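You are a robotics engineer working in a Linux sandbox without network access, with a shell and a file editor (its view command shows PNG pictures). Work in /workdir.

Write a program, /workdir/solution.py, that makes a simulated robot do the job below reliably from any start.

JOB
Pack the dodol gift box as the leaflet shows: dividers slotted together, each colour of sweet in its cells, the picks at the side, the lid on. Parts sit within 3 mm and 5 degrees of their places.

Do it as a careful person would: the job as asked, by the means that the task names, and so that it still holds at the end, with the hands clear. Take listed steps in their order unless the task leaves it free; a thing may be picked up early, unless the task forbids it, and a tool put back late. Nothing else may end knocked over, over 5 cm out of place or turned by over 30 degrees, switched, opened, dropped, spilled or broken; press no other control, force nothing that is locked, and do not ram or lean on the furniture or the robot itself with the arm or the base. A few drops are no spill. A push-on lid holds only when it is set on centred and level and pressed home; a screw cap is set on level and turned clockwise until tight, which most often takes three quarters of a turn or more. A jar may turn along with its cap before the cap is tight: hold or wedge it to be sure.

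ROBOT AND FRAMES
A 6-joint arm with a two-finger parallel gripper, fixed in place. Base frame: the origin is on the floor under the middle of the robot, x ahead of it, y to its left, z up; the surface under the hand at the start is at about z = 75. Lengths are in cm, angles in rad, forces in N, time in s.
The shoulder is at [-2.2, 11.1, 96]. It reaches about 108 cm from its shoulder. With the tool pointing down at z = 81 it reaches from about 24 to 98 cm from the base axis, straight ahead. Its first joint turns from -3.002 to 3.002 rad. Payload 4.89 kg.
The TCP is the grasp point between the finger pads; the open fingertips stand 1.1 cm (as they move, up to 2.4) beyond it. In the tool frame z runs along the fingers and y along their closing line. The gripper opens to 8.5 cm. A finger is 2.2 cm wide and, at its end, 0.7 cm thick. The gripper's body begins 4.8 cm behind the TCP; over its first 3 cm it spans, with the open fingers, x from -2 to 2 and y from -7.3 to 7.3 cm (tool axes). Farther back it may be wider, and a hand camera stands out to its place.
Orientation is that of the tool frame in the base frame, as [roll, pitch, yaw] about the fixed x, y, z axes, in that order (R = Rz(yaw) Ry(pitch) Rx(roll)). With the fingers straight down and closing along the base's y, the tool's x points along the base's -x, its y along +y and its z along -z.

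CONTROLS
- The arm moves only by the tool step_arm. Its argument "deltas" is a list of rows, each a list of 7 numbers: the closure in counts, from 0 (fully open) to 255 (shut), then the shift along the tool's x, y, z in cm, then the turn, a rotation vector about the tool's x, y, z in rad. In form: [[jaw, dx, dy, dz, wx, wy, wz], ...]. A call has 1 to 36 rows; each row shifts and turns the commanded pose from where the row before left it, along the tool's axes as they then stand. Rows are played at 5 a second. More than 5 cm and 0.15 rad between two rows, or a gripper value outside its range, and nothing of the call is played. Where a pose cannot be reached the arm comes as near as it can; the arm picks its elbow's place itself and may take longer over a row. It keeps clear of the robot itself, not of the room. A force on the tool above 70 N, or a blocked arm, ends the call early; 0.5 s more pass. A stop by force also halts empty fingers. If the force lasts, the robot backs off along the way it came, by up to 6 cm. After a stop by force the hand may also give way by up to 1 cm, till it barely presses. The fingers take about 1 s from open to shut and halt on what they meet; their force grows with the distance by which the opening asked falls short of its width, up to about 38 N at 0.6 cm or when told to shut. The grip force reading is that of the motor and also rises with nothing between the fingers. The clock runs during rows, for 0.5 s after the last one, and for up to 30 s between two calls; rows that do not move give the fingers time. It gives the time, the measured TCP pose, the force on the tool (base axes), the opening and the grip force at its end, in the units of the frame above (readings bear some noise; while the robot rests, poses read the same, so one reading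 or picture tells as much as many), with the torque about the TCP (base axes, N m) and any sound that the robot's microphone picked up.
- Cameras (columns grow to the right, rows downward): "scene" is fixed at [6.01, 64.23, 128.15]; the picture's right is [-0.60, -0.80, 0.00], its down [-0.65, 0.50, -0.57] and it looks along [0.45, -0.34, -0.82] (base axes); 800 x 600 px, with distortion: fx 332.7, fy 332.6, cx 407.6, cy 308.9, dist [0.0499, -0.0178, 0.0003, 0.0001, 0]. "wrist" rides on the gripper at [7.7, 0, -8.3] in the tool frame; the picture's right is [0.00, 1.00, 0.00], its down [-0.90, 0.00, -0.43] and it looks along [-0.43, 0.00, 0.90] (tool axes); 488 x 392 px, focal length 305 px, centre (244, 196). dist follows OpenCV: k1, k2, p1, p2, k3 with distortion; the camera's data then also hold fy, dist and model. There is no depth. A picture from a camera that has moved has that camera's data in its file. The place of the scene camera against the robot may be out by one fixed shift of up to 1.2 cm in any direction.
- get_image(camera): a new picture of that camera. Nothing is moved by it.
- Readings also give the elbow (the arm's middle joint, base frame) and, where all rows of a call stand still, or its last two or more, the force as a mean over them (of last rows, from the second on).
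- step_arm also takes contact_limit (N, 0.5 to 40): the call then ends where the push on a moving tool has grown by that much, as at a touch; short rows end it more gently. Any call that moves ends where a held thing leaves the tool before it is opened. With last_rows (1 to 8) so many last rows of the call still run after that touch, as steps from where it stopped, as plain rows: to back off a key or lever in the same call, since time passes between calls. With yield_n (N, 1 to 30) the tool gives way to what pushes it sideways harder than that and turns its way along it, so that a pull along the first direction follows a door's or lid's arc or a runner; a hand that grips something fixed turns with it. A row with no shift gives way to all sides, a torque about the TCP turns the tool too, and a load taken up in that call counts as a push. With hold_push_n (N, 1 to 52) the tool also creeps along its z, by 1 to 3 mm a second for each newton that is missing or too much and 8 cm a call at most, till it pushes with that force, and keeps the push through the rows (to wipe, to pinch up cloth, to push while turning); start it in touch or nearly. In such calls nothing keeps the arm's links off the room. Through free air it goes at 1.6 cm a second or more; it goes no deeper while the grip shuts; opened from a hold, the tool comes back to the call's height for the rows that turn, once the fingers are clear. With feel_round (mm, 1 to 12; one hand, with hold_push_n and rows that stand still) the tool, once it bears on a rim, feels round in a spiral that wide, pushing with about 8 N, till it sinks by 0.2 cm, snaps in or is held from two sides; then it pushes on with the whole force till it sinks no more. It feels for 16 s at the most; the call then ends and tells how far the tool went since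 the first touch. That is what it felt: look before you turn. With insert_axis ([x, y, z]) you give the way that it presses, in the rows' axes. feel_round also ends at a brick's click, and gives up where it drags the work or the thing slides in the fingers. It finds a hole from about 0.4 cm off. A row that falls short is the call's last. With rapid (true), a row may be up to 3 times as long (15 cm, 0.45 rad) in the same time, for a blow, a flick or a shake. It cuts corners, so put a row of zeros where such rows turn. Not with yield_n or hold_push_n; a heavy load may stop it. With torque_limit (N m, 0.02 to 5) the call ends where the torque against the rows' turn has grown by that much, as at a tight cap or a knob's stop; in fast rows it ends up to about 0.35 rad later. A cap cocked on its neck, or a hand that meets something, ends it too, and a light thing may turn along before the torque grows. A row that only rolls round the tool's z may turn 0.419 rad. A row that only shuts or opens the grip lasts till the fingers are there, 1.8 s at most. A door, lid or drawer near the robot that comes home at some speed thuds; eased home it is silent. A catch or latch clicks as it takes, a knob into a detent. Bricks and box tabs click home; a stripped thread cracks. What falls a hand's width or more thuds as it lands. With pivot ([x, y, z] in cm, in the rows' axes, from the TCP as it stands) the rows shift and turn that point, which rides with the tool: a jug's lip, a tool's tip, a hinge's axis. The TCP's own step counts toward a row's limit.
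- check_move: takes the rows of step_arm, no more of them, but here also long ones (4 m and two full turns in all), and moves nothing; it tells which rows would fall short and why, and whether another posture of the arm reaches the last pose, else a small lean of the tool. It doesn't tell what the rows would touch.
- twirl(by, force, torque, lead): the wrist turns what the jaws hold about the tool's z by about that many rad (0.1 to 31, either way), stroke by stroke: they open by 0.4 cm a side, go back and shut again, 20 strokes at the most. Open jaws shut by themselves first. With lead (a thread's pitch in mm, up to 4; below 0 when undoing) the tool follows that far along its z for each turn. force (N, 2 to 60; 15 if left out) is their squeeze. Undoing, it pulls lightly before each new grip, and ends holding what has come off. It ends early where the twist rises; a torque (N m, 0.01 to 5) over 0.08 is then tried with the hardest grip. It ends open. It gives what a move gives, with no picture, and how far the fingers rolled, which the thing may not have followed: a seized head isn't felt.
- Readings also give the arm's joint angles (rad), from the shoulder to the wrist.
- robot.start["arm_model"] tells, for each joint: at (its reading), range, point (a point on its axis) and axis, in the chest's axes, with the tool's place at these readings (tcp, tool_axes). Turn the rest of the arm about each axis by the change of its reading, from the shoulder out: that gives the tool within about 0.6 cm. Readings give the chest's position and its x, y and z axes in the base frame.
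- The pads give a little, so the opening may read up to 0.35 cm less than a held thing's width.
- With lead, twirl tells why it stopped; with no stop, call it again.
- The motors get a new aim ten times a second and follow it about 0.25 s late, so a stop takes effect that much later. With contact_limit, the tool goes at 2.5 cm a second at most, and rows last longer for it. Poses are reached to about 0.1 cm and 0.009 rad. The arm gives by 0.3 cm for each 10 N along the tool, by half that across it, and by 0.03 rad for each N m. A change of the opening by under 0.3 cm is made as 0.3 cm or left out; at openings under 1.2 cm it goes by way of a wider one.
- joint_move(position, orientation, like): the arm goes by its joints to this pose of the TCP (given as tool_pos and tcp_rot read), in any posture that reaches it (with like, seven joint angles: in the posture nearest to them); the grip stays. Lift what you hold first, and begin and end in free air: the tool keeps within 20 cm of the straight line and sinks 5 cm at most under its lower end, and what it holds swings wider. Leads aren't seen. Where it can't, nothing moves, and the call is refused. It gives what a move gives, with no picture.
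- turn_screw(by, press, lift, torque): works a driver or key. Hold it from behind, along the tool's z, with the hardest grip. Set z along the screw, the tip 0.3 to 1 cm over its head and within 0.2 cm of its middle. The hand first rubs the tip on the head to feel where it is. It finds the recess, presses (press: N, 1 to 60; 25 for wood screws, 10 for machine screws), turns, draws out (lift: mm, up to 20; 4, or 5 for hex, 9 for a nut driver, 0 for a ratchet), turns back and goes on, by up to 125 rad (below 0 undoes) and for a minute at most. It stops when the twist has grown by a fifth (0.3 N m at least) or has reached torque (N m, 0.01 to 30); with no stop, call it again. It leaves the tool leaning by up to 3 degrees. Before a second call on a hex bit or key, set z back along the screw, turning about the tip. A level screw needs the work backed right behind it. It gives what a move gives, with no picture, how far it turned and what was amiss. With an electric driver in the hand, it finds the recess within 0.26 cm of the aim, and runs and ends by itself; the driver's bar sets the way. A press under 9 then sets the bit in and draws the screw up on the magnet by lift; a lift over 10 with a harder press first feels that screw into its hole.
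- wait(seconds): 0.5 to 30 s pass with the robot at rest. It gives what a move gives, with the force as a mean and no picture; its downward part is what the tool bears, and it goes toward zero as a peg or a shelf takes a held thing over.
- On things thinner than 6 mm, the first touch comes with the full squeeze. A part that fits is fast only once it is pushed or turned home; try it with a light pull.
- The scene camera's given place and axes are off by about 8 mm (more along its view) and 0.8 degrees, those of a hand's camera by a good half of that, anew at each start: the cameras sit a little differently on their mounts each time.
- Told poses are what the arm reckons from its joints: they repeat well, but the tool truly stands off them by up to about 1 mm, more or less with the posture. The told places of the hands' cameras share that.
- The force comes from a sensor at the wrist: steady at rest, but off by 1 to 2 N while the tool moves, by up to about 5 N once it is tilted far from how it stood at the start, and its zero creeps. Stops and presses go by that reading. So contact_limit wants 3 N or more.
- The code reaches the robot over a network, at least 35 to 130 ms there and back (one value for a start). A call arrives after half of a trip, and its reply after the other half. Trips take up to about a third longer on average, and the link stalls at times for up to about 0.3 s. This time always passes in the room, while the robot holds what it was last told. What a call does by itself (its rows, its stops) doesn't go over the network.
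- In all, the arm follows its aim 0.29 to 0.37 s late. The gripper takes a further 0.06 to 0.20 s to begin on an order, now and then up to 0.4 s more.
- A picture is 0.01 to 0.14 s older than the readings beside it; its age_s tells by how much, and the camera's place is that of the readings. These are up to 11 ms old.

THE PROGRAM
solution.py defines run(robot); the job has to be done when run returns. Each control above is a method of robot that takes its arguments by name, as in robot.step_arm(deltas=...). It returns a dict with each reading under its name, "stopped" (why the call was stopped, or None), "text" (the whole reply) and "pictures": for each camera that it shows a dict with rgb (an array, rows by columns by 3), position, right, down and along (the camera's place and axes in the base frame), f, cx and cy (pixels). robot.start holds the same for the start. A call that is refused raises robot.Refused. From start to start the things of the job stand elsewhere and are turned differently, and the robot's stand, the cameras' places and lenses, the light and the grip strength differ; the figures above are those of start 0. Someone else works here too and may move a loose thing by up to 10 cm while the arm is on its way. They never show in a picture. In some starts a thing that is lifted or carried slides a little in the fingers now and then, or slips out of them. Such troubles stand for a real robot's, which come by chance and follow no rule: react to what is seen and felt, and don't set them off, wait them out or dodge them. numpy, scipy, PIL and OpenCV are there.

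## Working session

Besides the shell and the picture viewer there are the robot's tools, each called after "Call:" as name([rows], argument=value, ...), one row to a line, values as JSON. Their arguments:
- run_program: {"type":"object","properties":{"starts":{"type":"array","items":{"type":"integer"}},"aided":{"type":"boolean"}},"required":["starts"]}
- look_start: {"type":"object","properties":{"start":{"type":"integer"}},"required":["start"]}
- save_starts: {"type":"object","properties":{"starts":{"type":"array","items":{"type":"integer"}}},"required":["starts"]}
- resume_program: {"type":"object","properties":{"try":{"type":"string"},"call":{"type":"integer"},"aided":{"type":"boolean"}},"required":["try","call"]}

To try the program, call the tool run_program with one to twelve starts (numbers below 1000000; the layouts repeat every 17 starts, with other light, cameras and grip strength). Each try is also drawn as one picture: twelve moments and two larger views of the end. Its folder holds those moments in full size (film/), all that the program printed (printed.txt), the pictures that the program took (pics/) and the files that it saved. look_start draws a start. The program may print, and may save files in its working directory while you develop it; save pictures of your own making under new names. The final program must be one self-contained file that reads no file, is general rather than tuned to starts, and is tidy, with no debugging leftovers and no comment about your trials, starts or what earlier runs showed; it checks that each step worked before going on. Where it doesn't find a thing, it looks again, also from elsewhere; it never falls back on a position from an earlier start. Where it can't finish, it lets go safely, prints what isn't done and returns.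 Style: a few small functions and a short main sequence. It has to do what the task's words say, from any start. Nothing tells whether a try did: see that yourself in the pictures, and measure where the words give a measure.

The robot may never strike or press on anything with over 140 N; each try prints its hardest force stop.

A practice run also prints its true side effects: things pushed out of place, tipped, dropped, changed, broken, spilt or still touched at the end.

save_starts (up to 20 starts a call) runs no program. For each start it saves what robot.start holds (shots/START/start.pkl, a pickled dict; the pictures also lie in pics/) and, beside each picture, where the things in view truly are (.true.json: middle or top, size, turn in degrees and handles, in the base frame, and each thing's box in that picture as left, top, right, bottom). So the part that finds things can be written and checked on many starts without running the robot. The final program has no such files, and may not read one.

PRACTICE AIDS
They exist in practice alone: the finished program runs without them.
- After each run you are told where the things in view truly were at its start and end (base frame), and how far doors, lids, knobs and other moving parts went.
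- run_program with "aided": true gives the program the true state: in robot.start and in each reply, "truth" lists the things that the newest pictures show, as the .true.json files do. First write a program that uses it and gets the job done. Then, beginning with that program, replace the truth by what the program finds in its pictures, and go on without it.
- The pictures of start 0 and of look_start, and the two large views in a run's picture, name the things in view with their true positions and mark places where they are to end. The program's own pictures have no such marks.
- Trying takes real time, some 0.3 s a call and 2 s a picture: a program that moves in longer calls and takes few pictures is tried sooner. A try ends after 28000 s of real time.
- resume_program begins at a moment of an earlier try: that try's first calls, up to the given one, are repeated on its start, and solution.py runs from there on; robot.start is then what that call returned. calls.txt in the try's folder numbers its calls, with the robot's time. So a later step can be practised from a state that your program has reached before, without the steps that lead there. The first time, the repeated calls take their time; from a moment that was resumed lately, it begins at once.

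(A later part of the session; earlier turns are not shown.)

```bash
cd /workdir; ls; ls src dev; wc -l src/*
```

```text
dev
layouts.txt
log.txt
m0.png
m12.png
m6.png
mk.sh
pics
runs
shots
solution.py
src
src_v1
src_v2
start0
v.png
v1.png
v2.png
v3.png
dev:
base.py
boxfit.py
cal.pkl
cal0.npy
cal1.py
db.py
ed.py
fake.py
fit0.py
geo.py
lg.py
lib.py
m1.py
m2.py
mont.py
o1.txt
o2.txt
o3.txt
only4.py
rect.py
rounds.py
sh.sh
st.py
stop4.py
sum.py
t.py
t1.py
t10.py
t11.py
t12.py
t13.py
t14.py
t15.py
t16.py
t17.py
t18.py
t19.py
t2.py
t20.py
t21.py
t22.py
t23.py
t24.py
t25.py
t26.py
t27.py
t28.py
t29.py
t3.py
t30.py
t31.py
t32.py
t33.py
t34.py
t35.py
t36.py
t37.py
t38.py
t39.py
t4.py
t40.py
t41.py
t42.py
t43.py
t44.py
t5.py
t6.py
t7.py
t8.py
t9.py
verdict.py
wrap.py
x1.py
x10.py
x11.py
x12.py
x13.py
x14.py
x15.py
x16.py
x17.py
x18.py
x19.py
x2.py
x20.py
x21.py
x22.py
x23.py
x3.py
x4.py
x5.py
x6.py
x7.py
x8.py
x9.py

src:
a_geo.py
b_vision.py
c_things.py
d_arm.py
e_plan.py
f_bench.py
g_take.py
h_put.py
i_job.py
   78 src/a_geo.py
  292 src/b_vision.py
  113 src/c_things.py
   98 src/d_arm.py
   79 src/e_plan.py
  198 src/f_bench.py
  171 src/g_take.py
  144 src/h_put.py
   73 src/i_job.py
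 1246 total
```

```bash
cd /workdir; python3 dev/sum.py '039_start119' | tail -80
```

```text
039_start119 42 rounds: #0[20] INJECT 0.27 !work_on:stop | #0[44] FACES/t1 stand_aside | #0[68] SLIP !place:divider did not go in | #0[98] low0.72 | #1[108] INJECT 0.80 !work_on:stop | #1[132] low0.71 | #3[219] INJECT 0.02 !work_on:stop | #4[324] slide | #5[349] INJECT 0.00 !work_on:stop | #5[410] slide | #6[436] INJECT 0.00 !work_on:stop | #7[505] SLIP INJECT 0.73 !work_on:stop | #8[576] INJECT 0.78 !work_on:stop | #8[599] survey | #8[657] slide | #9[685] FORCE !examine:stop | #9[692] FORCE !examine:stop | #9[699] FORCE !examine:stop | #9[706] FORCE !examine:stop | #9[713] FORCE !examine:stop | #9[720] FORCE !examine:stop | #9[727] FORCE !examine:stop | #9[734] FORCE !examine:stop | #9[741] FORCE !examine:stop | #9[748] FORCE !examine:stop | #9[755] FORCE !examine:stop | #9[762] FORCE !examine:stop | #9[769] FORCE !examine:stop | #9[776] FORCE !examine:stop | #9[783] FORCE !examine:stop | #9[790] FORCE !examine:stop NOT DONE
```

```bash
cd /workdir; cat src/a_geo.py src/c_things.py src/d_arm.py src/e_plan.py
```

```text
"""Pack the dodol gift box: dividers, sweets by colour, bamboo picks, lid.

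Everything is found with the wrist camera. A thing is first spotted by a flat template
and then measured by fitting the outline of a 3D model to the edges in the pictures.
Poses are 4 x 4 matrices in the base frame, in cm. A thing's origin is the middle of its foot.
The hand's frame is the tool's frame turned over: z up, the camera on the side of -x.
"""
from copy import copy
from dataclasses import dataclass, replace
from itertools import product

import cv2
import numpy as np
from numpy.linalg import inv, norm
from scipy.spatial import ConvexHull, KDTree
from scipy.spatial.transform import Rotation

TABLE = 75.0
UP = np.array([0.0, 0.0, 1.0])


# ---------------------------------------------------------------- poses

def pose(x=0.0, y=0.0, z=0.0, rx=0.0, ry=0.0, rz=0.0):
    """A shift and a rotation vector as a matrix."""
    m = np.eye(4)
    m[:3, :3], m[:3, 3] = Rotation.from_rotvec([rx, ry, rz]).as_matrix(), (x, y, z)
    return m


def twist(m):
    """The six numbers of a pose."""
    return np.r_[m[:3, 3], Rotation.from_matrix(m[:3, :3]).as_rotvec()]


def moved(m, points):
    return points @ m[:3, :3].T + m[:3, 3]


def about(height, **turn):
    """A turn about a point at some height."""
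    return pose(z=height) @ pose(**turn) @ pose(z=-height)


def raised(m, height):
    return pose(z=height) @ m


def wrap(angle, period=2 * np.pi):
    return (angle + period / 2) % period - period / 2


def yaw_of(m):
    return np.arctan2(m[1, 0], m[0, 0])


def tilt_of(m):
    return np.arccos(np.clip(m[2, 2], -1, 1))


def apart(a, b):
    return norm(a[:2, 3] - b[:2, 3])


def bearing(m):
    """The direction in which a place lies from the robot."""
    return np.arctan2(m[1, 3], m[0, 3])


def swing(m):
    """How far a pose is turned from facing away from the robot."""
    return wrap(yaw_of(m) - bearing(m))


def facing_out(m):
    """A level pose on the table, at the place of another, that faces away from the robot."""
    return pose(m[0, 3], m[1, 3], TABLE, rz=bearing(m))


# ---------------------------------------------------------------- the things

@dataclass(eq=False)
class Kind:
    """A kind of thing: its shape, and how it is spotted and measured."""
    name: str
    model: list
    half: tuple         # its half length and half width
    reach: float        # the radius of its template
    level: float        # the usual height of its foot
    plane: float        # the height of its marks over its foot
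    marks: list         # (colour, half sizes, band of distances that shows it, band that doesn't, contrast)
    freedom: tuple      # how far a rough pose may be off
    guesses: list       # how it may stand to a rough pose
    tumbles: list = ()  # how it may lie after a fall
    sure: float = 0.55  # the share of its outline that has to be confirmed
    body: list = None   # its whole shape, where the model is only a part

    @property
    def distant(self):
        """The height of the hand from which such a thing is looked at."""
        return 10.5 + 0.8 * self.reach

    def distance(self, at, point):
        """How far a point lies beside such a thing."""
        return norm(np.maximum(abs(moved(inv(at), point)[:2]) - self.half, 0))

    def points(self, at):
        """Points along the edges of such a thing."""
        return moved(at, np.vstack([solid.points for solid in self.body or self.model]))


def frame(x, y, width, z):
    """Four red bars round a rectangle of half sizes x and y."""
    return [bar for s in (1, -1) for bar in (block((s * x, s * (x - width)), (-y, y), z, 'red'),
                                             block((-x, x), (s * y, s * (y - width)), z, 'red'))]


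def leaning(height, *rings):
    """Turns that lean a thing all round; a ring gives the angle and the number of directions."""
    return [about(height, rx=rx, ry=ry) for angle, count in rings for rx, ry, _ in ring(angle, 0, count)]


def sweet_kind(colour):
    pyramid = np.vstack([ring(1.42, 0.86, 3), ring(-0.81, 0.86, 3), ring(0.86, 1.9, 3), ring(0, 2.86, 1)])
    cup = np.vstack([ring(1.65, 0, 24), ring(1.885, 1.63, 24)])
    model = [Solid(pyramid, colour, 0.2), Ring(1.9, 1.63, 'rim'), Ring(1.62, 0, 'crease'), Solid(cup, 'cup', 0.3)]
    guesses = [m @ pose(rz=k * np.pi / 6) for m in leaning(1.5, (0, 1), (0.4, 6)) for k in range(4)]
    tumbles = [m @ pose(rz=k * np.pi / 3) for m in leaning(1.2, (0.9, 7), (1.45, 9)) for k in range(2)]
    return Kind(colour + ' sweet', model, (1.9, 1.9), 3, TABLE + 0.6, 1.5, [(colour, (0, 0), (-1, 0.9), (1.9, 2.6), 0.35)],
                (0.4, 0.4, 0.4, 0.15, 0.15, 0.3), guesses, tumbles + leaning(1.2, (2, 8), (2.5, 8), (np.pi, 1)), 0.46)


def divider_kind(slots, bar):
    teeth = [block(x, (-0.15, 0.15), slots, 'gold', 0.2) for x in ((-8.35, -3.06), (-2.64, 2.64), (3.06, 8.35))]
    tumbles = [about(1.2, ry=pitch) @ about(1.1, rx=k * np.pi / 4) for pitch in (-0.2, 0, 0.2) for k in range(8)]
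    return Kind('divider', [block((-8.35, 8.35), (-0.15, 0.15), bar, 'gold', 0.2), *teeth], (8.35, 0.15), 9.5, TABLE + 0.8, 1.6,
                [('gold', (8.2, 0.15), (-1, 0), (1.4, 2.0), 0.3)], (0.8, 0.5, 0.4, 0.1, 0.03, 0.05),
                [pose(x) for x in (-1.5, 0, 1.5)], tumbles, 0.58)


BOX = Kind('box', [*frame(9.95, 8.7, 0.25, (0, 4)), block((7.2, 7.45), (-8.45, 8.45), (0.4, 2.4), 'red'),
                   block((-9.7, 9.7), (-8.45, 8.45), (0, 0.4), 'floor')], (9.95, 8.7), 13, TABLE, 4,
           [('red', (9.95, 8.7), (-0.4, 0.05), (-7, -4.5), 0.4)], (1, 1, 0, 0, 0, 0.1), [pose(rz=k * np.pi / 2) for k in range(4)])
BOX.body = BOX.model + frame(9.95, 8.7, 0.25, (2, 3))
LID = Kind('lid', [*frame(10.34, 9.09, 1.45, (1.79, 1.95)), *frame(10.34, 9.09, 0.25, (0, 1.95)),
                   block((-10.34, 10.34), (-0.6, 0.6), (1.95, 2.03), 'gold')], (10.34, 9.09), 13, TABLE + 0.8, 2,
           [('red', (10.35, 9.1), (-1.3, -0.2), (-4, -2.5), 0.5), ('gold', (9.5, 0.3), (-1, 0), (2, 3), 0.4)],
           (0.6, 0.6, 0.5, 0.05, 0.05, 0.05), [np.eye(4)], [pose(rz=np.pi / 2), *leaning(2, (0.15, 6))])
PACKET = Kind('packet of picks', [block((-6.5, 6.5), (-0.8, 0.8), (1.59, 1.6), 'white', 0.2)], (6.5, 0.8), 8, TABLE + 0.4, 1.6,
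              [('white', (6.5, 0.8), (-0.35, -0.05), (0.2, 0.7), 0.15), ('white', (3.8, 0.3), (0.2, 0.45), (-1, 0), 0.1)],
              (0.5, 0.5, 0.5, 0.03, 0.06, 0.05), [pose(x, y) for x in (-2, 0, 2) for y in (-1.1, 0, 1.1)],
              [about(1.6, rx=rx, ry=ry) for rx in (-0.5, 0, 0.5) for ry in (-0.25, 0, 0.25)], 0.72,
              [block((-6.5, 6.5), (-0.8, 0.8), (0, 1.6))])
SLOTS_UP, SLOTS_DOWN = divider_kind((1, 2), (0, 1)), divider_kind((0, 1), (1, 2))
TOP_EDGE = replace(SLOTS_UP, model=[block((-8.35, 8.35), (-0.15, 0.15), (1.99, 2), 'gold', 0.2)],     # the rest is in shadow
                   freedom=(0.3, 0.3, 0.4, 0, 0.03, 0.03), guesses=[np.eye(4)], sure=0.75)
SWEETS = {colour: sweet_kind(colour) for colour in ('brown', 'green', 'purple')}


def measure(kind, rough, views, reach=8):
    """The best fit from a rough pose, and the share of the outline that confirms it."""
    tries = [fit(kind.model, rough @ guess, views, kind.freedom, (reach, reach / 2, 3)) for guess in kind.guesses]
    return fit(kind.model, max(tries, key=lambda t: t[1])[0], views, kind.freedom, (3, 2, 2))


def measure_anyhow(kind, rough, views):
    """The same for a thing that may lie in any way; in doubt it is taken to stand."""
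    tries = [fit(kind.model, rough @ guess, views, kind.freedom, (14, 8, 4)) for guess in (*kind.guesses, *kind.tumbles)]
    starts = [at for at, _ in sorted(tries, key=lambda t: -t[1])[:4]]
    if kind.name == 'divider':
        starts.append(starts[0] @ about(1, rx=np.pi))
    tries = [fit(kind.model, at, views, kind.freedom, (6, 3, 2, 2)) for at in starts]
    return max(tries, key=lambda t: t[1] + 0.06 * (abs(t[0][2, 2]) > 0.9))


def flattened(at):
    """A divider that seems to lie nearly flat lies quite flat."""
    roll = wrap(np.arctan2(at[2, 1], at[2, 2]) - np.pi / 2, np.pi)
    return at @ about(1, rx=-roll) if abs(roll) < 0.2 else at


def by_label(at, views):
    """The packet's pose with its printed face as the top, whichever face lies up."""
    def print_on(face):
        line = moved(face, np.linspace((-3.5, 0, 1.6), (3.5, 0, 1.6), 70))
        facing = [view for view in views if moved(inv(face), view.eye()[:3, 3])[2] > 5]
        bright = [shade(view.colours(view.pixels(line)[None]), 'white')[0] for view in facing]
        unseen = 0.06 + 0.01 * face[2, 2]
        return max((np.median(abs(b[3:] - b[:-3])) for b in bright), default=unseen)

    return at if print_on(at) > 0.1 else max((at @ about(0.8, rx=k * np.pi / 2) for k in (1, 2, 3)), key=print_on)

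# ---------------------------------------------------------------- the arm

FLIP = pose(ry=np.pi)       # from the hand's frame to the tool's, and back
OPEN = 8.5


class Mishap(Exception):
    """A step went wrong and has to be begun again."""


def path(start, goal, step, turn=0.045):
    """Hand poses up to a goal. While the hand turns it draws in, clear of the leaflet."""
    first, last = (np.r_[m[:3, 3], twist(pose(rz=-yaw_of(m)) @ m)[3:], bearing(m) + swing(m)] for m in (start, goal))
    way = last - first
    count = int(max(norm(way[:3]) / step, norm(way[3:]) / turn)) + 1
    bow = max(abs(way[6]) - 0.6, 0) * np.interp(max(first[0], last[0]), (50, 65), (0, 5))
    for t in np.arange(1, count + 1) / count:
        x, y, z, *lean, yaw = first + t * way
        yield pose(x - bow * np.sin(np.pi * t), y, z, rz=yaw) @ pose(0, 0, 0, *lean)


class Arm:
    """Moves the hand to poses in the base frame and takes pictures."""

    def __init__(self, robot):
        self.robot, self.opening = robot, OPEN
        self.read(robot.start)
        self.camera = Camera(inv(told_pose(robot.start['pictures']['wrist'])) @ self.hand)

    def read(self, reply):
        tool = pose(*reply['tool_pos'])
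        tool[:3, :3] = Rotation.from_euler('xyz', reply['tcp_rot']).as_matrix()
        self.hand, self.gap = tool @ FLIP, reply['finger_gap']
        self.holding = reply['grasp_force'] > 3 and self.gap > self.opening + 0.12

    def rows(self, poses):
        tools = [m @ FLIP for m in (self.hand, *poses)]
        return [[round(30 * (OPEN - self.opening)), *twist(inv(a) @ b).tolist()] for a, b in zip(tools, tools[1:])]

    def play(self, poses, **options):
        """Go through the poses; tells whether nothing stopped the hand."""
        poses = list(poses)
        for k in range(0, len(poses), 36):
            try:
                reply = self.robot.step_arm(deltas=self.rows(poses[k:k + 36]), **options)
            except self.robot.Refused:
                return False
            self.read(reply)
            if reply['stopped']:
                return False
        return True

    def reaches(self, goal):
        rows = self.rows(path(self.hand, goal, 8, 0.2))
        return len(rows) <= 36 and 'every row is in reach' in self.robot.check_move(deltas=rows)['text']

    def first_in_reach(self, poses):
        for m in poses:
            if self.reaches(m):
                return m
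        raise Mishap('it is out of reach')

    def go(self, goal):
        """Move through free air, gently if something is held."""
        if not self.play([*path(self.hand, goal, *((0.9, 0.045) if self.holding else (3, 0.09))), goal, goal]):
            raise Mishap('a move was stopped')

    def feel(self, goal, force=4.0):
        """Go slowly and stop at a touch; returns how far short of the goal the hand is."""
        self.play(path(self.hand, goal, 0.3, 0.025), contact_limit=force)
        return norm(goal[:3, 3] - self.hand[:3, 3])

    def settle(self, goal, off):
        """Come to a pose exactly. The joints stick in tiny moves, so it is neared from all sides in turn."""
        for k in range(8):
            aside = goal @ pose(0.25 * np.cos(2.4 * k), 0.25 * np.sin(2.4 * k), 0.1, rz=0.02 * (-1) ** k)
            if not self.play([*path(self.hand, aside, 0.9), aside, goal, goal]):
                raise Mishap('a move was stopped')
            if off(self.hand) < 1:
                break

    def grip(self, opening):
        if opening != self.opening:
            self.opening = opening
            self.play([self.hand])

    def let_go(self, opening):
        """Open the fingers and draw them back."""
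        self.grip(opening)
        self.play(path(self.hand, raised(self.hand @ pose(z=3), 0.01), 1))
        self.play(path(self.hand, raised(self.hand, 5), 3))

    def look(self):
        view = View(self.robot.get_image(camera='wrist')['pictures']['wrist'], self.gap, self.camera)
        self.hand = view.hand
        return view


# ---------------------------------------------------------------- the leaflet

@dataclass
class Pinch:
    """A way to take a thing that can't be taken as usual."""
    frames: list        # places on it where the fingers can close along y and come in along -z
    width: float        # its width between the fingers
    closed: float       # the opening that holds it
    half: float         # half the height of what they touch
    ranges: tuple       # of pitch, roll, shift along x and y, depth and opening
    cost: float = 0.0


@dataclass
class Hold:
    """How a kind of thing is held and set in."""
    openings: tuple     # to approach, to hold and to let go
    width: float        # its width between the fingers
    tips: float         # the height of the fingertips over its foot
    back: float         # the hand is so far off its middle, to show its near end to the camera
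    turns: int          # the number of turns in which it looks the same
    slip: tuple         # how far it may have slid in the fingers
    pinches: tuple = ()
    touches: tuple = ()     # the opening, and the places for the fingertips, to slide it from above


@dataclass(eq=False)
class Step:
    kind: Kind
    hold: Hold
    place: np.ndarray               # in the frame of the box, whose x points to the side channel
    drop: float = 0.0               # it is let go so far over its seat
    fingers: np.ndarray = None      # how the fingers stand to it, if not square

    def grips(self):
        """The hand's two poses in the thing's frame."""
        hold, stand = self.hold, np.eye(4) if self.fingers is None else self.fingers
        return [stand @ pose(rz=turn) @ pose(-hold.back, 0, hold.tips + fingertip(hold.width)) for turn in (0, np.pi)]

    def alike(self, at):
        """The poses in which the thing looks the same."""
        return [at @ pose(rz=2 * np.pi * k / self.hold.turns) for k in range(self.hold.turns)]


def along_bar(reach, height, quarters):
    """Places along a bar, from some of its four sides, with the hand either way round."""
    return [pose(x, 0, height, rx=k * np.pi / 2) @ pose(rz=turn)
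            for x in range(-reach, reach + 1) for k in quarters for turn in (0, np.pi)]


FACES = Pinch(along_bar(6, 1, (0, 2)), 0.3, 0, 1, ((-0.3, 0.3), (-0.75, 0.75), (0, 0), (0, 0), (0.6, 1.2), (1.3, 3.8)))
EDGES = Pinch(along_bar(6, 1, (1, 3)), 2, 1.7, 0.15, ((0, 0), (0, 0), (0, 0), (-0.2, 0.2), (0.3, 0.3), (2.4, 2.75)), 2)
SIDES = Pinch(along_bar(4, 0.8, range(4)), 1.6, 1.25, 0.8, ((-0.3, 0.3), (-0.4, 0.4), (0, 0), (-0.3, 0.3), (0.35, 0.45), (2, 3.2)))
CUP = Pinch([pose(z=0.8, rz=k * np.pi / 24) for k in range(48)], 3.75, 3.1, 0.8,
            ((-np.pi, np.pi), (-0.3, 0.3), (-0.6, 0.6), (-0.5, 0.5), (0.55, 1.2), (3.85, 5.2)))
ON_CUP = 2.5, [pose(z=1.6, rz=k * np.pi / 12) @ pose(x) for k in range(24) for x in (-0.7, -0.35, 0, 0.35, 0.7)]
ON_TOP = 0, [pose(0, y, 1.6, rz=turn) for y in np.linspace(-0.9, 0.9, 37) for turn in (0, np.pi)]

BY_FACES = Hold((2, 0, 1.3), 0.3, 0.85, 0.8, 2, (0.3, 0.05, 0, 0, 0, 0.005), (FACES, EDGES))
BY_CUP = Hold((4.7, 3.3, 3.95), 3.8, 0.85, 0, 3, (0.3, 0.1, 0.3, 0.05, 0.15, 0.1), (CUP,), ON_CUP)
BY_SIDES = Hold((3.5, 1.25, 2.15), 1.6, 1.0, 0, 2, (0.3, 0.1, 0.1, 0, 0.02, 0.01), (SIDES,), ON_TOP)
BY_TAB = Hold((2.8, 0, 2.8), 0.6, 2.6, 1.2, 2, (0.3, 0.1, 0.2, 0.01, 0.02, 0.01))
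GRID, PITCH, FLOOR, RIM = -1.25, 5.715, 0.4, 4.0
CELLS = {'brown': ((-1, 1), (0, 0), (1, -1)), 'green': ((0, 1), (1, 0), (-1, -1)), 'purple': ((1, 1), (-1, 0), (0, -1))}


def sweet_step(colour, i, j):
    """The fingertips go down where the cell has no high wall; in a corner they stand aslant and stay over the dividers."""
    fingers = pose(rz=np.pi / 2) if i >= 0 else pose(rz=-j * np.pi / 4) @ pose(0.45 * abs(j))
    return Step(SWEETS[colour], BY_CUP, pose(GRID + i * PITCH, j * PITCH, FLOOR), 1.25 if i < 0 and j else 0.65, fingers)


STEPS = [*(Step(SLOTS_UP, BY_FACES, pose(GRID, s * PITCH / 2, FLOOR)) for s in (1, -1)),
         *(Step(SLOTS_DOWN, BY_FACES, pose(GRID + s * PITCH / 2, 0, FLOOR, rz=np.pi / 2)) for s in (1, -1)),
         *(sweet_step(colour, i, j) for colour, cells in CELLS.items() for i, j in cells),
         Step(PACKET, BY_SIDES, pose(8.575, 0, FLOOR, rz=np.pi / 2), 2.75),
         Step(LID, BY_TAB, pose(0, 0, 2.35))]
```

```bash
cd /workdir; cat src/f_bench.py src/g_take.py
```

```text
# ---------------------------------------------------------------- finding things

LOOKOUTS = ((34, 52, 0), (34, 19, 0), (34, -13, 0), (60, -12, 0.15), (60, 19, 0.15), (58, 50, 0.2))
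COUNTS = {LID: 1, SLOTS_UP: 5, PACKET: 3, **{kind: 4 for kind in SWEETS.values()}}     # places worth keeping
LEANS = (0, 0.15, -0.15, 0.3, -0.3, 0.45, 0.6)


@dataclass(eq=False)
class Sighting:
    kind: Kind
    at: np.ndarray
    sure: float = 0.0
    fresh: bool = False     # the thing has just left the fingers here


def distinct(kind, fits, least):
    """The fits that are sure enough, aren't sunk into the table and aren't another one over again; the surest first."""
    kept, fits = [], [(at, sure - max(TABLE - 0.5 - kind.points(at)[:, 2].min(), 0)) for at, sure in fits]
    for at, sure in sorted(fits, key=lambda f: -f[1]):
        if sure > least and all(KDTree(kind.points(other.at)).query(kind.points(at))[0].mean() > 0.9 for other in kept):
            kept.append(Sighting(kind, at, sure))
    return kept


def sightings(kind, views, count):
    """Where things of a kind seem to be, each from a single view."""
    fits = [measure(kind, rough, [view], 5) for view in views
            for rough in spot([view], kind, view.eye()[:2, 3] + 18 * view.hand[:2, 0], 2 * count)]
    return distinct(kind, fits, 0.15)[:count]


def box_in(views):
    """The box, which is not to be mistaken for its lid."""
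    lids = [lid.at for lid in sightings(LID, views, 1) if lid.sure > 0.7]
    for box in sightings(BOX, views, 3):
        if box.sure > 0.25 and all(apart(box.at, lid) > 9 for lid in lids):
            return box.at
    raise Mishap('the box is not to be seen')


class Bench:
    """What is known of the table."""

    def __init__(self, arm):
        self.arm, self.box, self.loose, self.packed = arm, None, [], []
        self.held = None                    # the pose of the thing in the hand
        self.bumps = np.zeros((0, 3))       # where the fingertips have met something
        self.margin = 1.0                   # the share of the tolerance that passes for being in place
        self.random = np.random.default_rng()
        self.surveys, self.audited = 0, None

    def survey(self, kinds):
        """Look the whole table over, each time from other places."""
        arm, views = self.arm, []
        arm.grip(OPEN)
        shift, turn = ((0, 0), (6, 0.3), (3, -0.3))[self.surveys % 3]
        self.surveys += 1
        for x, y, lean in LOOKOUTS:
            arm.go(pose(x + shift, y, TABLE + 37, rz=turn) @ pose(ry=-lean))
            views.append(arm.look())
        if self.box is None:
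            arm.camera.gain = white_balance(views)
            self.calibrate(box_in(views))
        views = [view.without(self.contents()) for view in views]
        for kind in kinds:
            self.loose = [e for e in self.loose if e.kind.name != kind.name]
            self.loose += sightings(kind, views, COUNTS.get(kind, COUNTS[SLOTS_UP]))

    def calibrate(self, rough):
        """Learn how the camera sits on the hand, from four views of the box."""
        arm, views = self.arm, []
        for yaw, height, ahead in ((0, 19, 0), (-1.4, 17, 1), (1.4, 17, 1), (0.5, 24, 3)):
            arm.go(pose(*rough[:2, 3], TABLE + height, rz=yaw) @ pose(ahead))
            views.append(arm.look())
        tries = []
        for guess, x in product(BOX.guesses, (-1.5, 0, 1.5)):
            box, sure = fit(BOX.model, rough @ guess @ pose(x), views, (2, 2, 0, 0, 0, 0.1), (25, 20, 12, 8, 4, 2, 2),
                            (0.6,) * 3 + (0.015,) * 3)
            tries.append((sure, box, arm.camera.mount))
            arm.camera.mount = np.eye(4)
        sure, box, mount = max(tries, key=lambda t: t[0])
        if sure < 0.78:
            raise Mishap('the box could not be measured')
        self.box, arm.camera.mount = box, mount

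    def track_box(self, views):
        """Measure the box anew, since it is light and gets nudged; tells whether it is still about there."""
        box, sure = refit(BOX.model, self.box, views, (0.5, 0.5, 0, 0, 0, 0.03))
        if sure > 0.35:
            self.box = box
        return sure > 0.35

    def find_box(self):
        """Look from high up where the box has been moved to."""
        arm = self.arm
        arm.go(raised(arm.hand, 10))
        arm.go(raised(facing_out(self.box), 30) @ pose(-6))
        box = box_in([arm.look()])
        self.box = min((box, box @ pose(rz=np.pi)), key=lambda m: abs(wrap(yaw_of(m) - yaw_of(self.box))))

    def contents(self, but=None):
        return [(step.kind, self.box @ step.place) for step in self.packed if step is not but]

    def obstacles(self):
        """Points on the edges of everything that is known."""
        things = [(BOX, self.box), *self.contents(), *((e.kind, e.at) for e in self.loose if e.sure > e.kind.sure)]
        return np.vstack([self.bumps, *(kind.points(at) for kind, at in things)])

    def in_box(self, at):
        return BOX.distance(self.box, at[:3, 3]) < 0.5

    def expect(self, kind, at):
        """Note where a thing has left the fingers."""
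        self.held = None
        self.loose.append(Sighting(kind, at, fresh=True))

    def look_round(self, place, height):
        """Three views of a place; they also bring its neighbours up to date."""
        arm, views = self.arm, []
        arm.grip(OPEN)
        side = 0.8 if swing(arm.hand) > 0 else -0.8
        for turn, back in ((side, 1.5), (0, 5), (-side, 1.5)):
            arm.go(arm.first_in_reach(facing_out(place) @ pose(ry=-lean) @ pose(rz=turn) @ pose(-back, 0, height) for lean in LEANS))
            views.append(arm.look())
        for e in self.loose:
            if apart(e.at, place) < NEAR and e.sure > e.kind.sure:
                at, e.sure = refit(e.kind.model, e.at, views, e.kind.freedom)
                e.at = at if e.sure > e.kind.sure else e.at
        return views

    def examine(self, lead, kind):
        """Search closely round a sighting; gives the things of its kind that are there, however they lie."""
        views = self.look_round(lead.at, kind.distant)
        if kind is not LID:
            if apart(lead.at, self.box) < 16 and not self.track_box(views) and self.in_box(lead.at):
                self.find_box()
            views = [view.behind(BOX.model, self.box).without(self.contents()) for view in views]
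        fits = [measure_anyhow(kind, rough, views) for rough in spot(views, kind, lead.at[:2, 3], 2 + 2 * (kind is not LID), True)]
        found = distinct(kind, [fit(kind.model, lead.at, views, kind.freedom, (8, 4, 2, 2)), *fits], kind.sure)
        self.loose = [e for e in self.loose if e.kind.name != kind.name or apart(e.at, lead.at) > NEAR - 2
                      and all(apart(e.at, f.at) > 2 for f in found)] + found
        return found, views

    def find(self, kind):
        """The thing of a kind to go on with: one just let go or in the box, else the nearest; gives its pose and the views."""
        def for_other_step(e):
            return kind.name == 'divider' and not self.in_box(e.at) and e.at[2, 2] * (1 if e.kind is kind else -1) < -0.9

        def order(e):
            return not e.fresh, not (e.fresh and self.in_box(e.at)), for_other_step(e), e.sure < kind.sure, e.at[0, 3]

        for search in ('known places', 'whole table', 'any way up'):
            if search == 'whole table':
                self.survey([kind])
                self.loose.append(Sighting(kind, self.box))
            leads = [e for e in self.loose if e.kind.name == kind.name]
            for lead in sorted(leads, key=order):
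                found, views = self.examine(lead, kind) if lead in self.loose else ([], None)
                found = [e for e in found if search == 'any way up' or not for_other_step(e)]
                if found:
                    thing = min(found, key=lambda e: (not self.in_box(e.at), apart(e.at, lead.at)))
                    self.loose.remove(thing)
                    return thing.at, views
        raise Mishap(f'no {kind.name} was found')

    def error(self, step, at):
        """How far a thing is off its place, with 3 mm or 5 degrees counting as 1."""
        middle = pose(z=1.5)
        off = min((twist(inv(self.box @ step.place @ middle) @ m @ middle) for m in step.alike(at)), key=lambda t: norm(t[3:]))
        if step.kind is LID:    # it hides the box, but can't be down on it without being centred
            off[:2] /= 4
        return max(norm(off[:2]) / 0.3, abs(off[2]) / 0.45, abs(off[5]) / 0.087, norm(off[3:5]) / 0.12)

    def shows(self, step, views):
        """Whether the views show the thing of a step in its place."""
        kind = TOP_EDGE if step.hold is BY_FACES else step.kind
        others = [] if kind is LID else self.contents(step)
        at, sure = measure(kind, self.box @ step.place, [view.without(others) for view in views], 6)
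        return sure > kind.sure - 0.1 and self.error(step, at) < self.margin

    def check(self, steps):
        """Look at things that should be in their places: those that are count as packed, the others are to be searched for."""
        covered = LID in (step.kind for step in steps)
        for _ in range(2):
            place = self.box @ steps[0].place if len(steps) == 1 else self.box
            views = self.look_round(place, max(step.kind.distant for step in steps))
            if covered or self.track_box(views):
                break
            self.find_box()
        views = views if covered else [view.behind(BOX.model, self.box) for view in views]
        self.bumps = self.bumps[:0]
        for step in steps:
            self.packed = [other for other in self.packed if other is not step]
            if self.shows(step, views):
                self.packed.append(step)
            else:
                self.expect(step.kind, self.box @ step.place)

# ---------------------------------------------------------------- choosing a grip

CARRY = 5.5     # the height at which things are carried
# The hand's parts: from x, to x, height over the fingertips, thickness outside the opening, and how that grows upward.
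PARTS = np.array([(-1.1, 1.1, 0, 0.62, 0), (-0.75, 0.75, 0.62, 1.28, 0.06), (-0.9, 0.9, 3.9, 3.1, 0.55),
                  (-2.2, 2.2, 7, 3, 0), (-4.5, 4.5, 10, 3.5, 0), (-10.5, 0, 8.5, 3, 0)]).T[..., None]


@dataclass
class Grip:
    hand: np.ndarray        # the hand's pose in the thing's frame
    held: np.ndarray        # the thing's pose in the hand, once the fingers have closed
    opening: float
    width: float
    pinch: Pinch = None     # none for the usual grip, in which it can be set into its place


def clearance(hand, opening, width, points):
    """How far some points stay off a hand that comes in with an opening and closes to a width."""
    x, y, z = moved(inv(hand), points).T
    x0, x1, foot, thick, growth = PARTS
    out, up = abs(y) - opening / 2, z + fingertip(width) - foot
    sideways = np.maximum(np.maximum(width / 2 - abs(y), abs(y) - 7.4), out - thick - growth * up)
    return np.maximum(np.maximum(x0 - x, x - x1), np.maximum(sideways, -up)).min(initial=9)


def lowest(hand, opening):
    """The height of the hand's lowest point; all but the fingertips count as a little lower than they are."""
    x0, x1, foot, thick, _ = PARTS
    x, y, z = hand[2, :3]
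    corners = np.minimum(x0 * x, x1 * x) - (opening / 2 + thick) * abs(y) + (foot - fingertip(opening)) * z
    return hand[2, 3] + (corners - 0.9 * (foot > 1)).min()


def stretch(hand):
    """How far the wrist is from the middle of its reach, toward the robot or away from it."""
    return abs(norm(moved(hand, 28 * UP)[:2] - (6, 0)) - 60)


def awkward(hand):
    """The cost of a hand pose that is turned far round or leans, above all toward the leaflet or the wall on the right."""
    x, y, _ = moved(hand, 28 * UP)
    outward = max(x - 70, 0) * max(hand[0, 2] - 0.2, 0) + 10 * max(-10 - y, 0) * max(-hand[1, 2] - 0.06, 0)
    return tilt_of(hand) ** 2 + 0.15 * swing(hand) ** 2 + 10 * max(abs(swing(hand)) - 2.7, 0) + outward


def righting(kind, held):
    """The lean of the hand that brings a held thing as near upright as can be; a long thing is kept level."""
    long = kind.half[0] > 2 * kind.half[1]
    x, _, z = held[:3, 0] * np.sign(held[0, 0]) if long else np.cross((0, 1, 0), held[:3, 2])
    pitch, most = pose(ry=np.clip(np.arctan2(z, x), -0.48, 1.08)), 0.98 if long else 0.1
    return pose(rx=np.clip(np.arctan2(*(pitch @ held)[1:3, 2]), -most, most)) @ pitch


def usual_grips(bench, step, at, points):
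    """The grips in which a thing can be set straight into its place, the handiest first."""
    ways, hold = [], step.hold
    for turned, stand in product(step.alike(np.eye(4)), step.grips()):
        hand = at @ turned @ stand
        room = clearance(hand, hold.openings[0], hold.width, points)
        if room > 0.1 and tilt_of(hand) < 0.6 and awkward(hand) < 3:
            cost = awkward(hand) + awkward(bench.box @ step.place @ stand) + max(1 - room, 0)
            ways.append((cost, Grip(turned @ stand, inv(stand), hold.openings[0], hold.width)))
    return [grip for _, grip in sorted(ways, key=lambda way: way[0])]


def best_pinch(bench, kind, pinch, at, points, reach):
    """Search at random, then more finely, for the grip that has most room and rights the thing best."""
    own = kind.points(at)
    floor = min(own[:, 2].min(), TABLE + 0.8) - 0.45

    def judge(k, values):
        pitch, roll, x, y, depth, opening = values
        far_edge = pinch.frames[k] @ pose(ry=pitch) @ pose(z=-pinch.half)
        top = pinch.half * (1 + abs(np.cos(pitch))) - abs(roll) * pinch.width / 2     # as the higher finger meets it
        square = pose(x, 0, top - depth + fingertip(pinch.width))
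        grip = Grip(far_edge @ pose(y=y, rx=roll) @ square, inv(far_edge @ square), opening, pinch.width, pinch)
        hand = at @ grip.hand
        if tilt_of(hand) > 1.05:
            return 99, k, values, grip
        room = min(clearance(hand, opening, pinch.width, points), lowest(hand, opening) - floor)
        tight = np.array([room, clearance(hand, opening, opening, own)])
        cost = (np.maximum(0.45 - tight, 0) ** 2 @ (16, 10) + 2 * (pinch.ranges[4][1] - depth) ** 2 + roll ** 2 + x ** 2
                + 0.03 * far_edge[0, 3] ** 2 + awkward(hand) + 1.5 * tilt_of(righting(kind, grip.held) @ grip.held) + pinch.cost)
        return cost + 3 * max(stretch(hand) - reach, 0), k, values, grip

    low, high = np.array(pinch.ranges).T
    tries = [judge(bench.random.integers(len(pinch.frames)), bench.random.uniform(low, high)) for _ in range(6000)]
    for spread in (0.15, 0.08, 0.04):
        tries = sorted(tries, key=lambda t: t[0])[:30]
        tries += [judge(k, np.clip(bench.random.normal(values, spread * np.minimum(high - low, 1.5)), low, high))
                  for _, k, values, _ in tries for _ in range(20)]
    return min(tries, key=lambda t: t[0])[::3]


def choose_grip(bench, step, at):
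    """The usual grip if there is room and reach for it, else the best other one."""
    arm, points = bench.arm, bench.obstacles()
    points = points[norm(points - at[:3, 3], axis=1) < 22]
    for grip in usual_grips(bench, step, at, points):
        if arm.reaches(at @ grip.hand):
            return grip
    reach = 31
    for _ in range(6 * bool(step.hold.pinches)):
        cost, grip = min((best_pinch(bench, step.kind, pinch, at, points, reach) for pinch in step.hold.pinches),
                         key=lambda way: way[0])
        if cost < 25 and arm.reaches(at @ grip.hand):
            return grip
        reach = min(reach, stretch(at @ grip.hand)) - 2
    raise Mishap(f'the {step.kind.name} can not be reached')


# ---------------------------------------------------------------- picking

def in_hand(bench, step, view):
    """Measure how the thing sits in the fingers."""
    if not bench.arm.holding:
        raise Mishap(f'the {step.kind.name} is not in the fingers')
    at, sure = refit(step.kind.model, view.hand @ bench.held, [view], step.hold.slip)
    if sure < 0.25:
        raise Mishap(f'the {step.kind.name} is not to be seen in the fingers')
    bench.held = inv(view.hand) @ at


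def reach_in(bench, hand):
    """Bring the fingers in along their axis, up to a touch. Into a tight gap they go well centred, and feel their way."""
    arm, near = bench.arm, hand @ pose(z=3.5)
    room = clearance(hand, arm.opening, arm.opening, bench.obstacles())
    arm.go(hand @ pose(z=5))
    if arm.feel(near) < 0.5 and room < 0.35:
        arm.settle(near, lambda m: norm((inv(near) @ m)[:2, 3]) / 0.05)
    arm.feel(hand)
    for _ in range(2):
        if room < 0.1 and (inv(hand) @ arm.hand)[2, 3] > 0.45:
            arm.play([arm.hand] * 4, hold_push_n=9, feel_round=2)
    if (inv(hand) @ arm.hand)[2, 3] > 0.45:
        tips = [(0, side * (arm.gap / 2 + 0.3), -fingertip(arm.gap)) for side in (1, -1)]
        bench.bumps = np.vstack([bench.bumps, moved(arm.hand, np.array(tips))])
        raise Mishap('the fingers met something')


def pick(bench, step, at, views, grip):
    """Take a thing and lift it."""
    arm, kind = bench.arm, step.kind
    arm.opening = grip.opening
    arm.go(at @ grip.hand @ pose(z=8))
    if not grip.pinch:
        view = arm.look()
        at, _ = fit(kind.model, at, [*views, view], kind.freedom, (4, 2, 2))
        if fit(kind.model, at, [view], (0.05,) * 2 + (0,) * 4, (3,))[1] < 0.3:
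            raise Mishap(f'the {kind.name} is no longer there')
    reach_in(bench, at @ grip.hand)
    if grip.pinch is EDGES:     # so thin an edge is caught only by fingertips that touch the ground
        arm.feel(arm.hand @ pose(z=-0.7))
    arm.grip(grip.pinch.closed if grip.pinch else step.hold.openings[1])
    if not arm.holding or abs(arm.gap - grip.width) > 0.4:
        raise Mishap(f'the fingers missed the {kind.name}')
    bench.held = inv(arm.hand) @ at @ grip.hand @ grip.held
    lift(bench, kind, CARRY + 3 * bool(grip.pinch))
    if not arm.holding:
        raise Mishap(f'the {kind.name} did not come along')
    if not grip.pinch:
        in_hand(bench, step, arm.look())


def lift(bench, kind, height):
    """Raise the held thing until all of it is at a height over the table."""
    arm = bench.arm
    arm.go(raised(arm.hand, max(TABLE + height - kind.points(arm.hand @ bench.held)[:, 2].min(), 0)))
```

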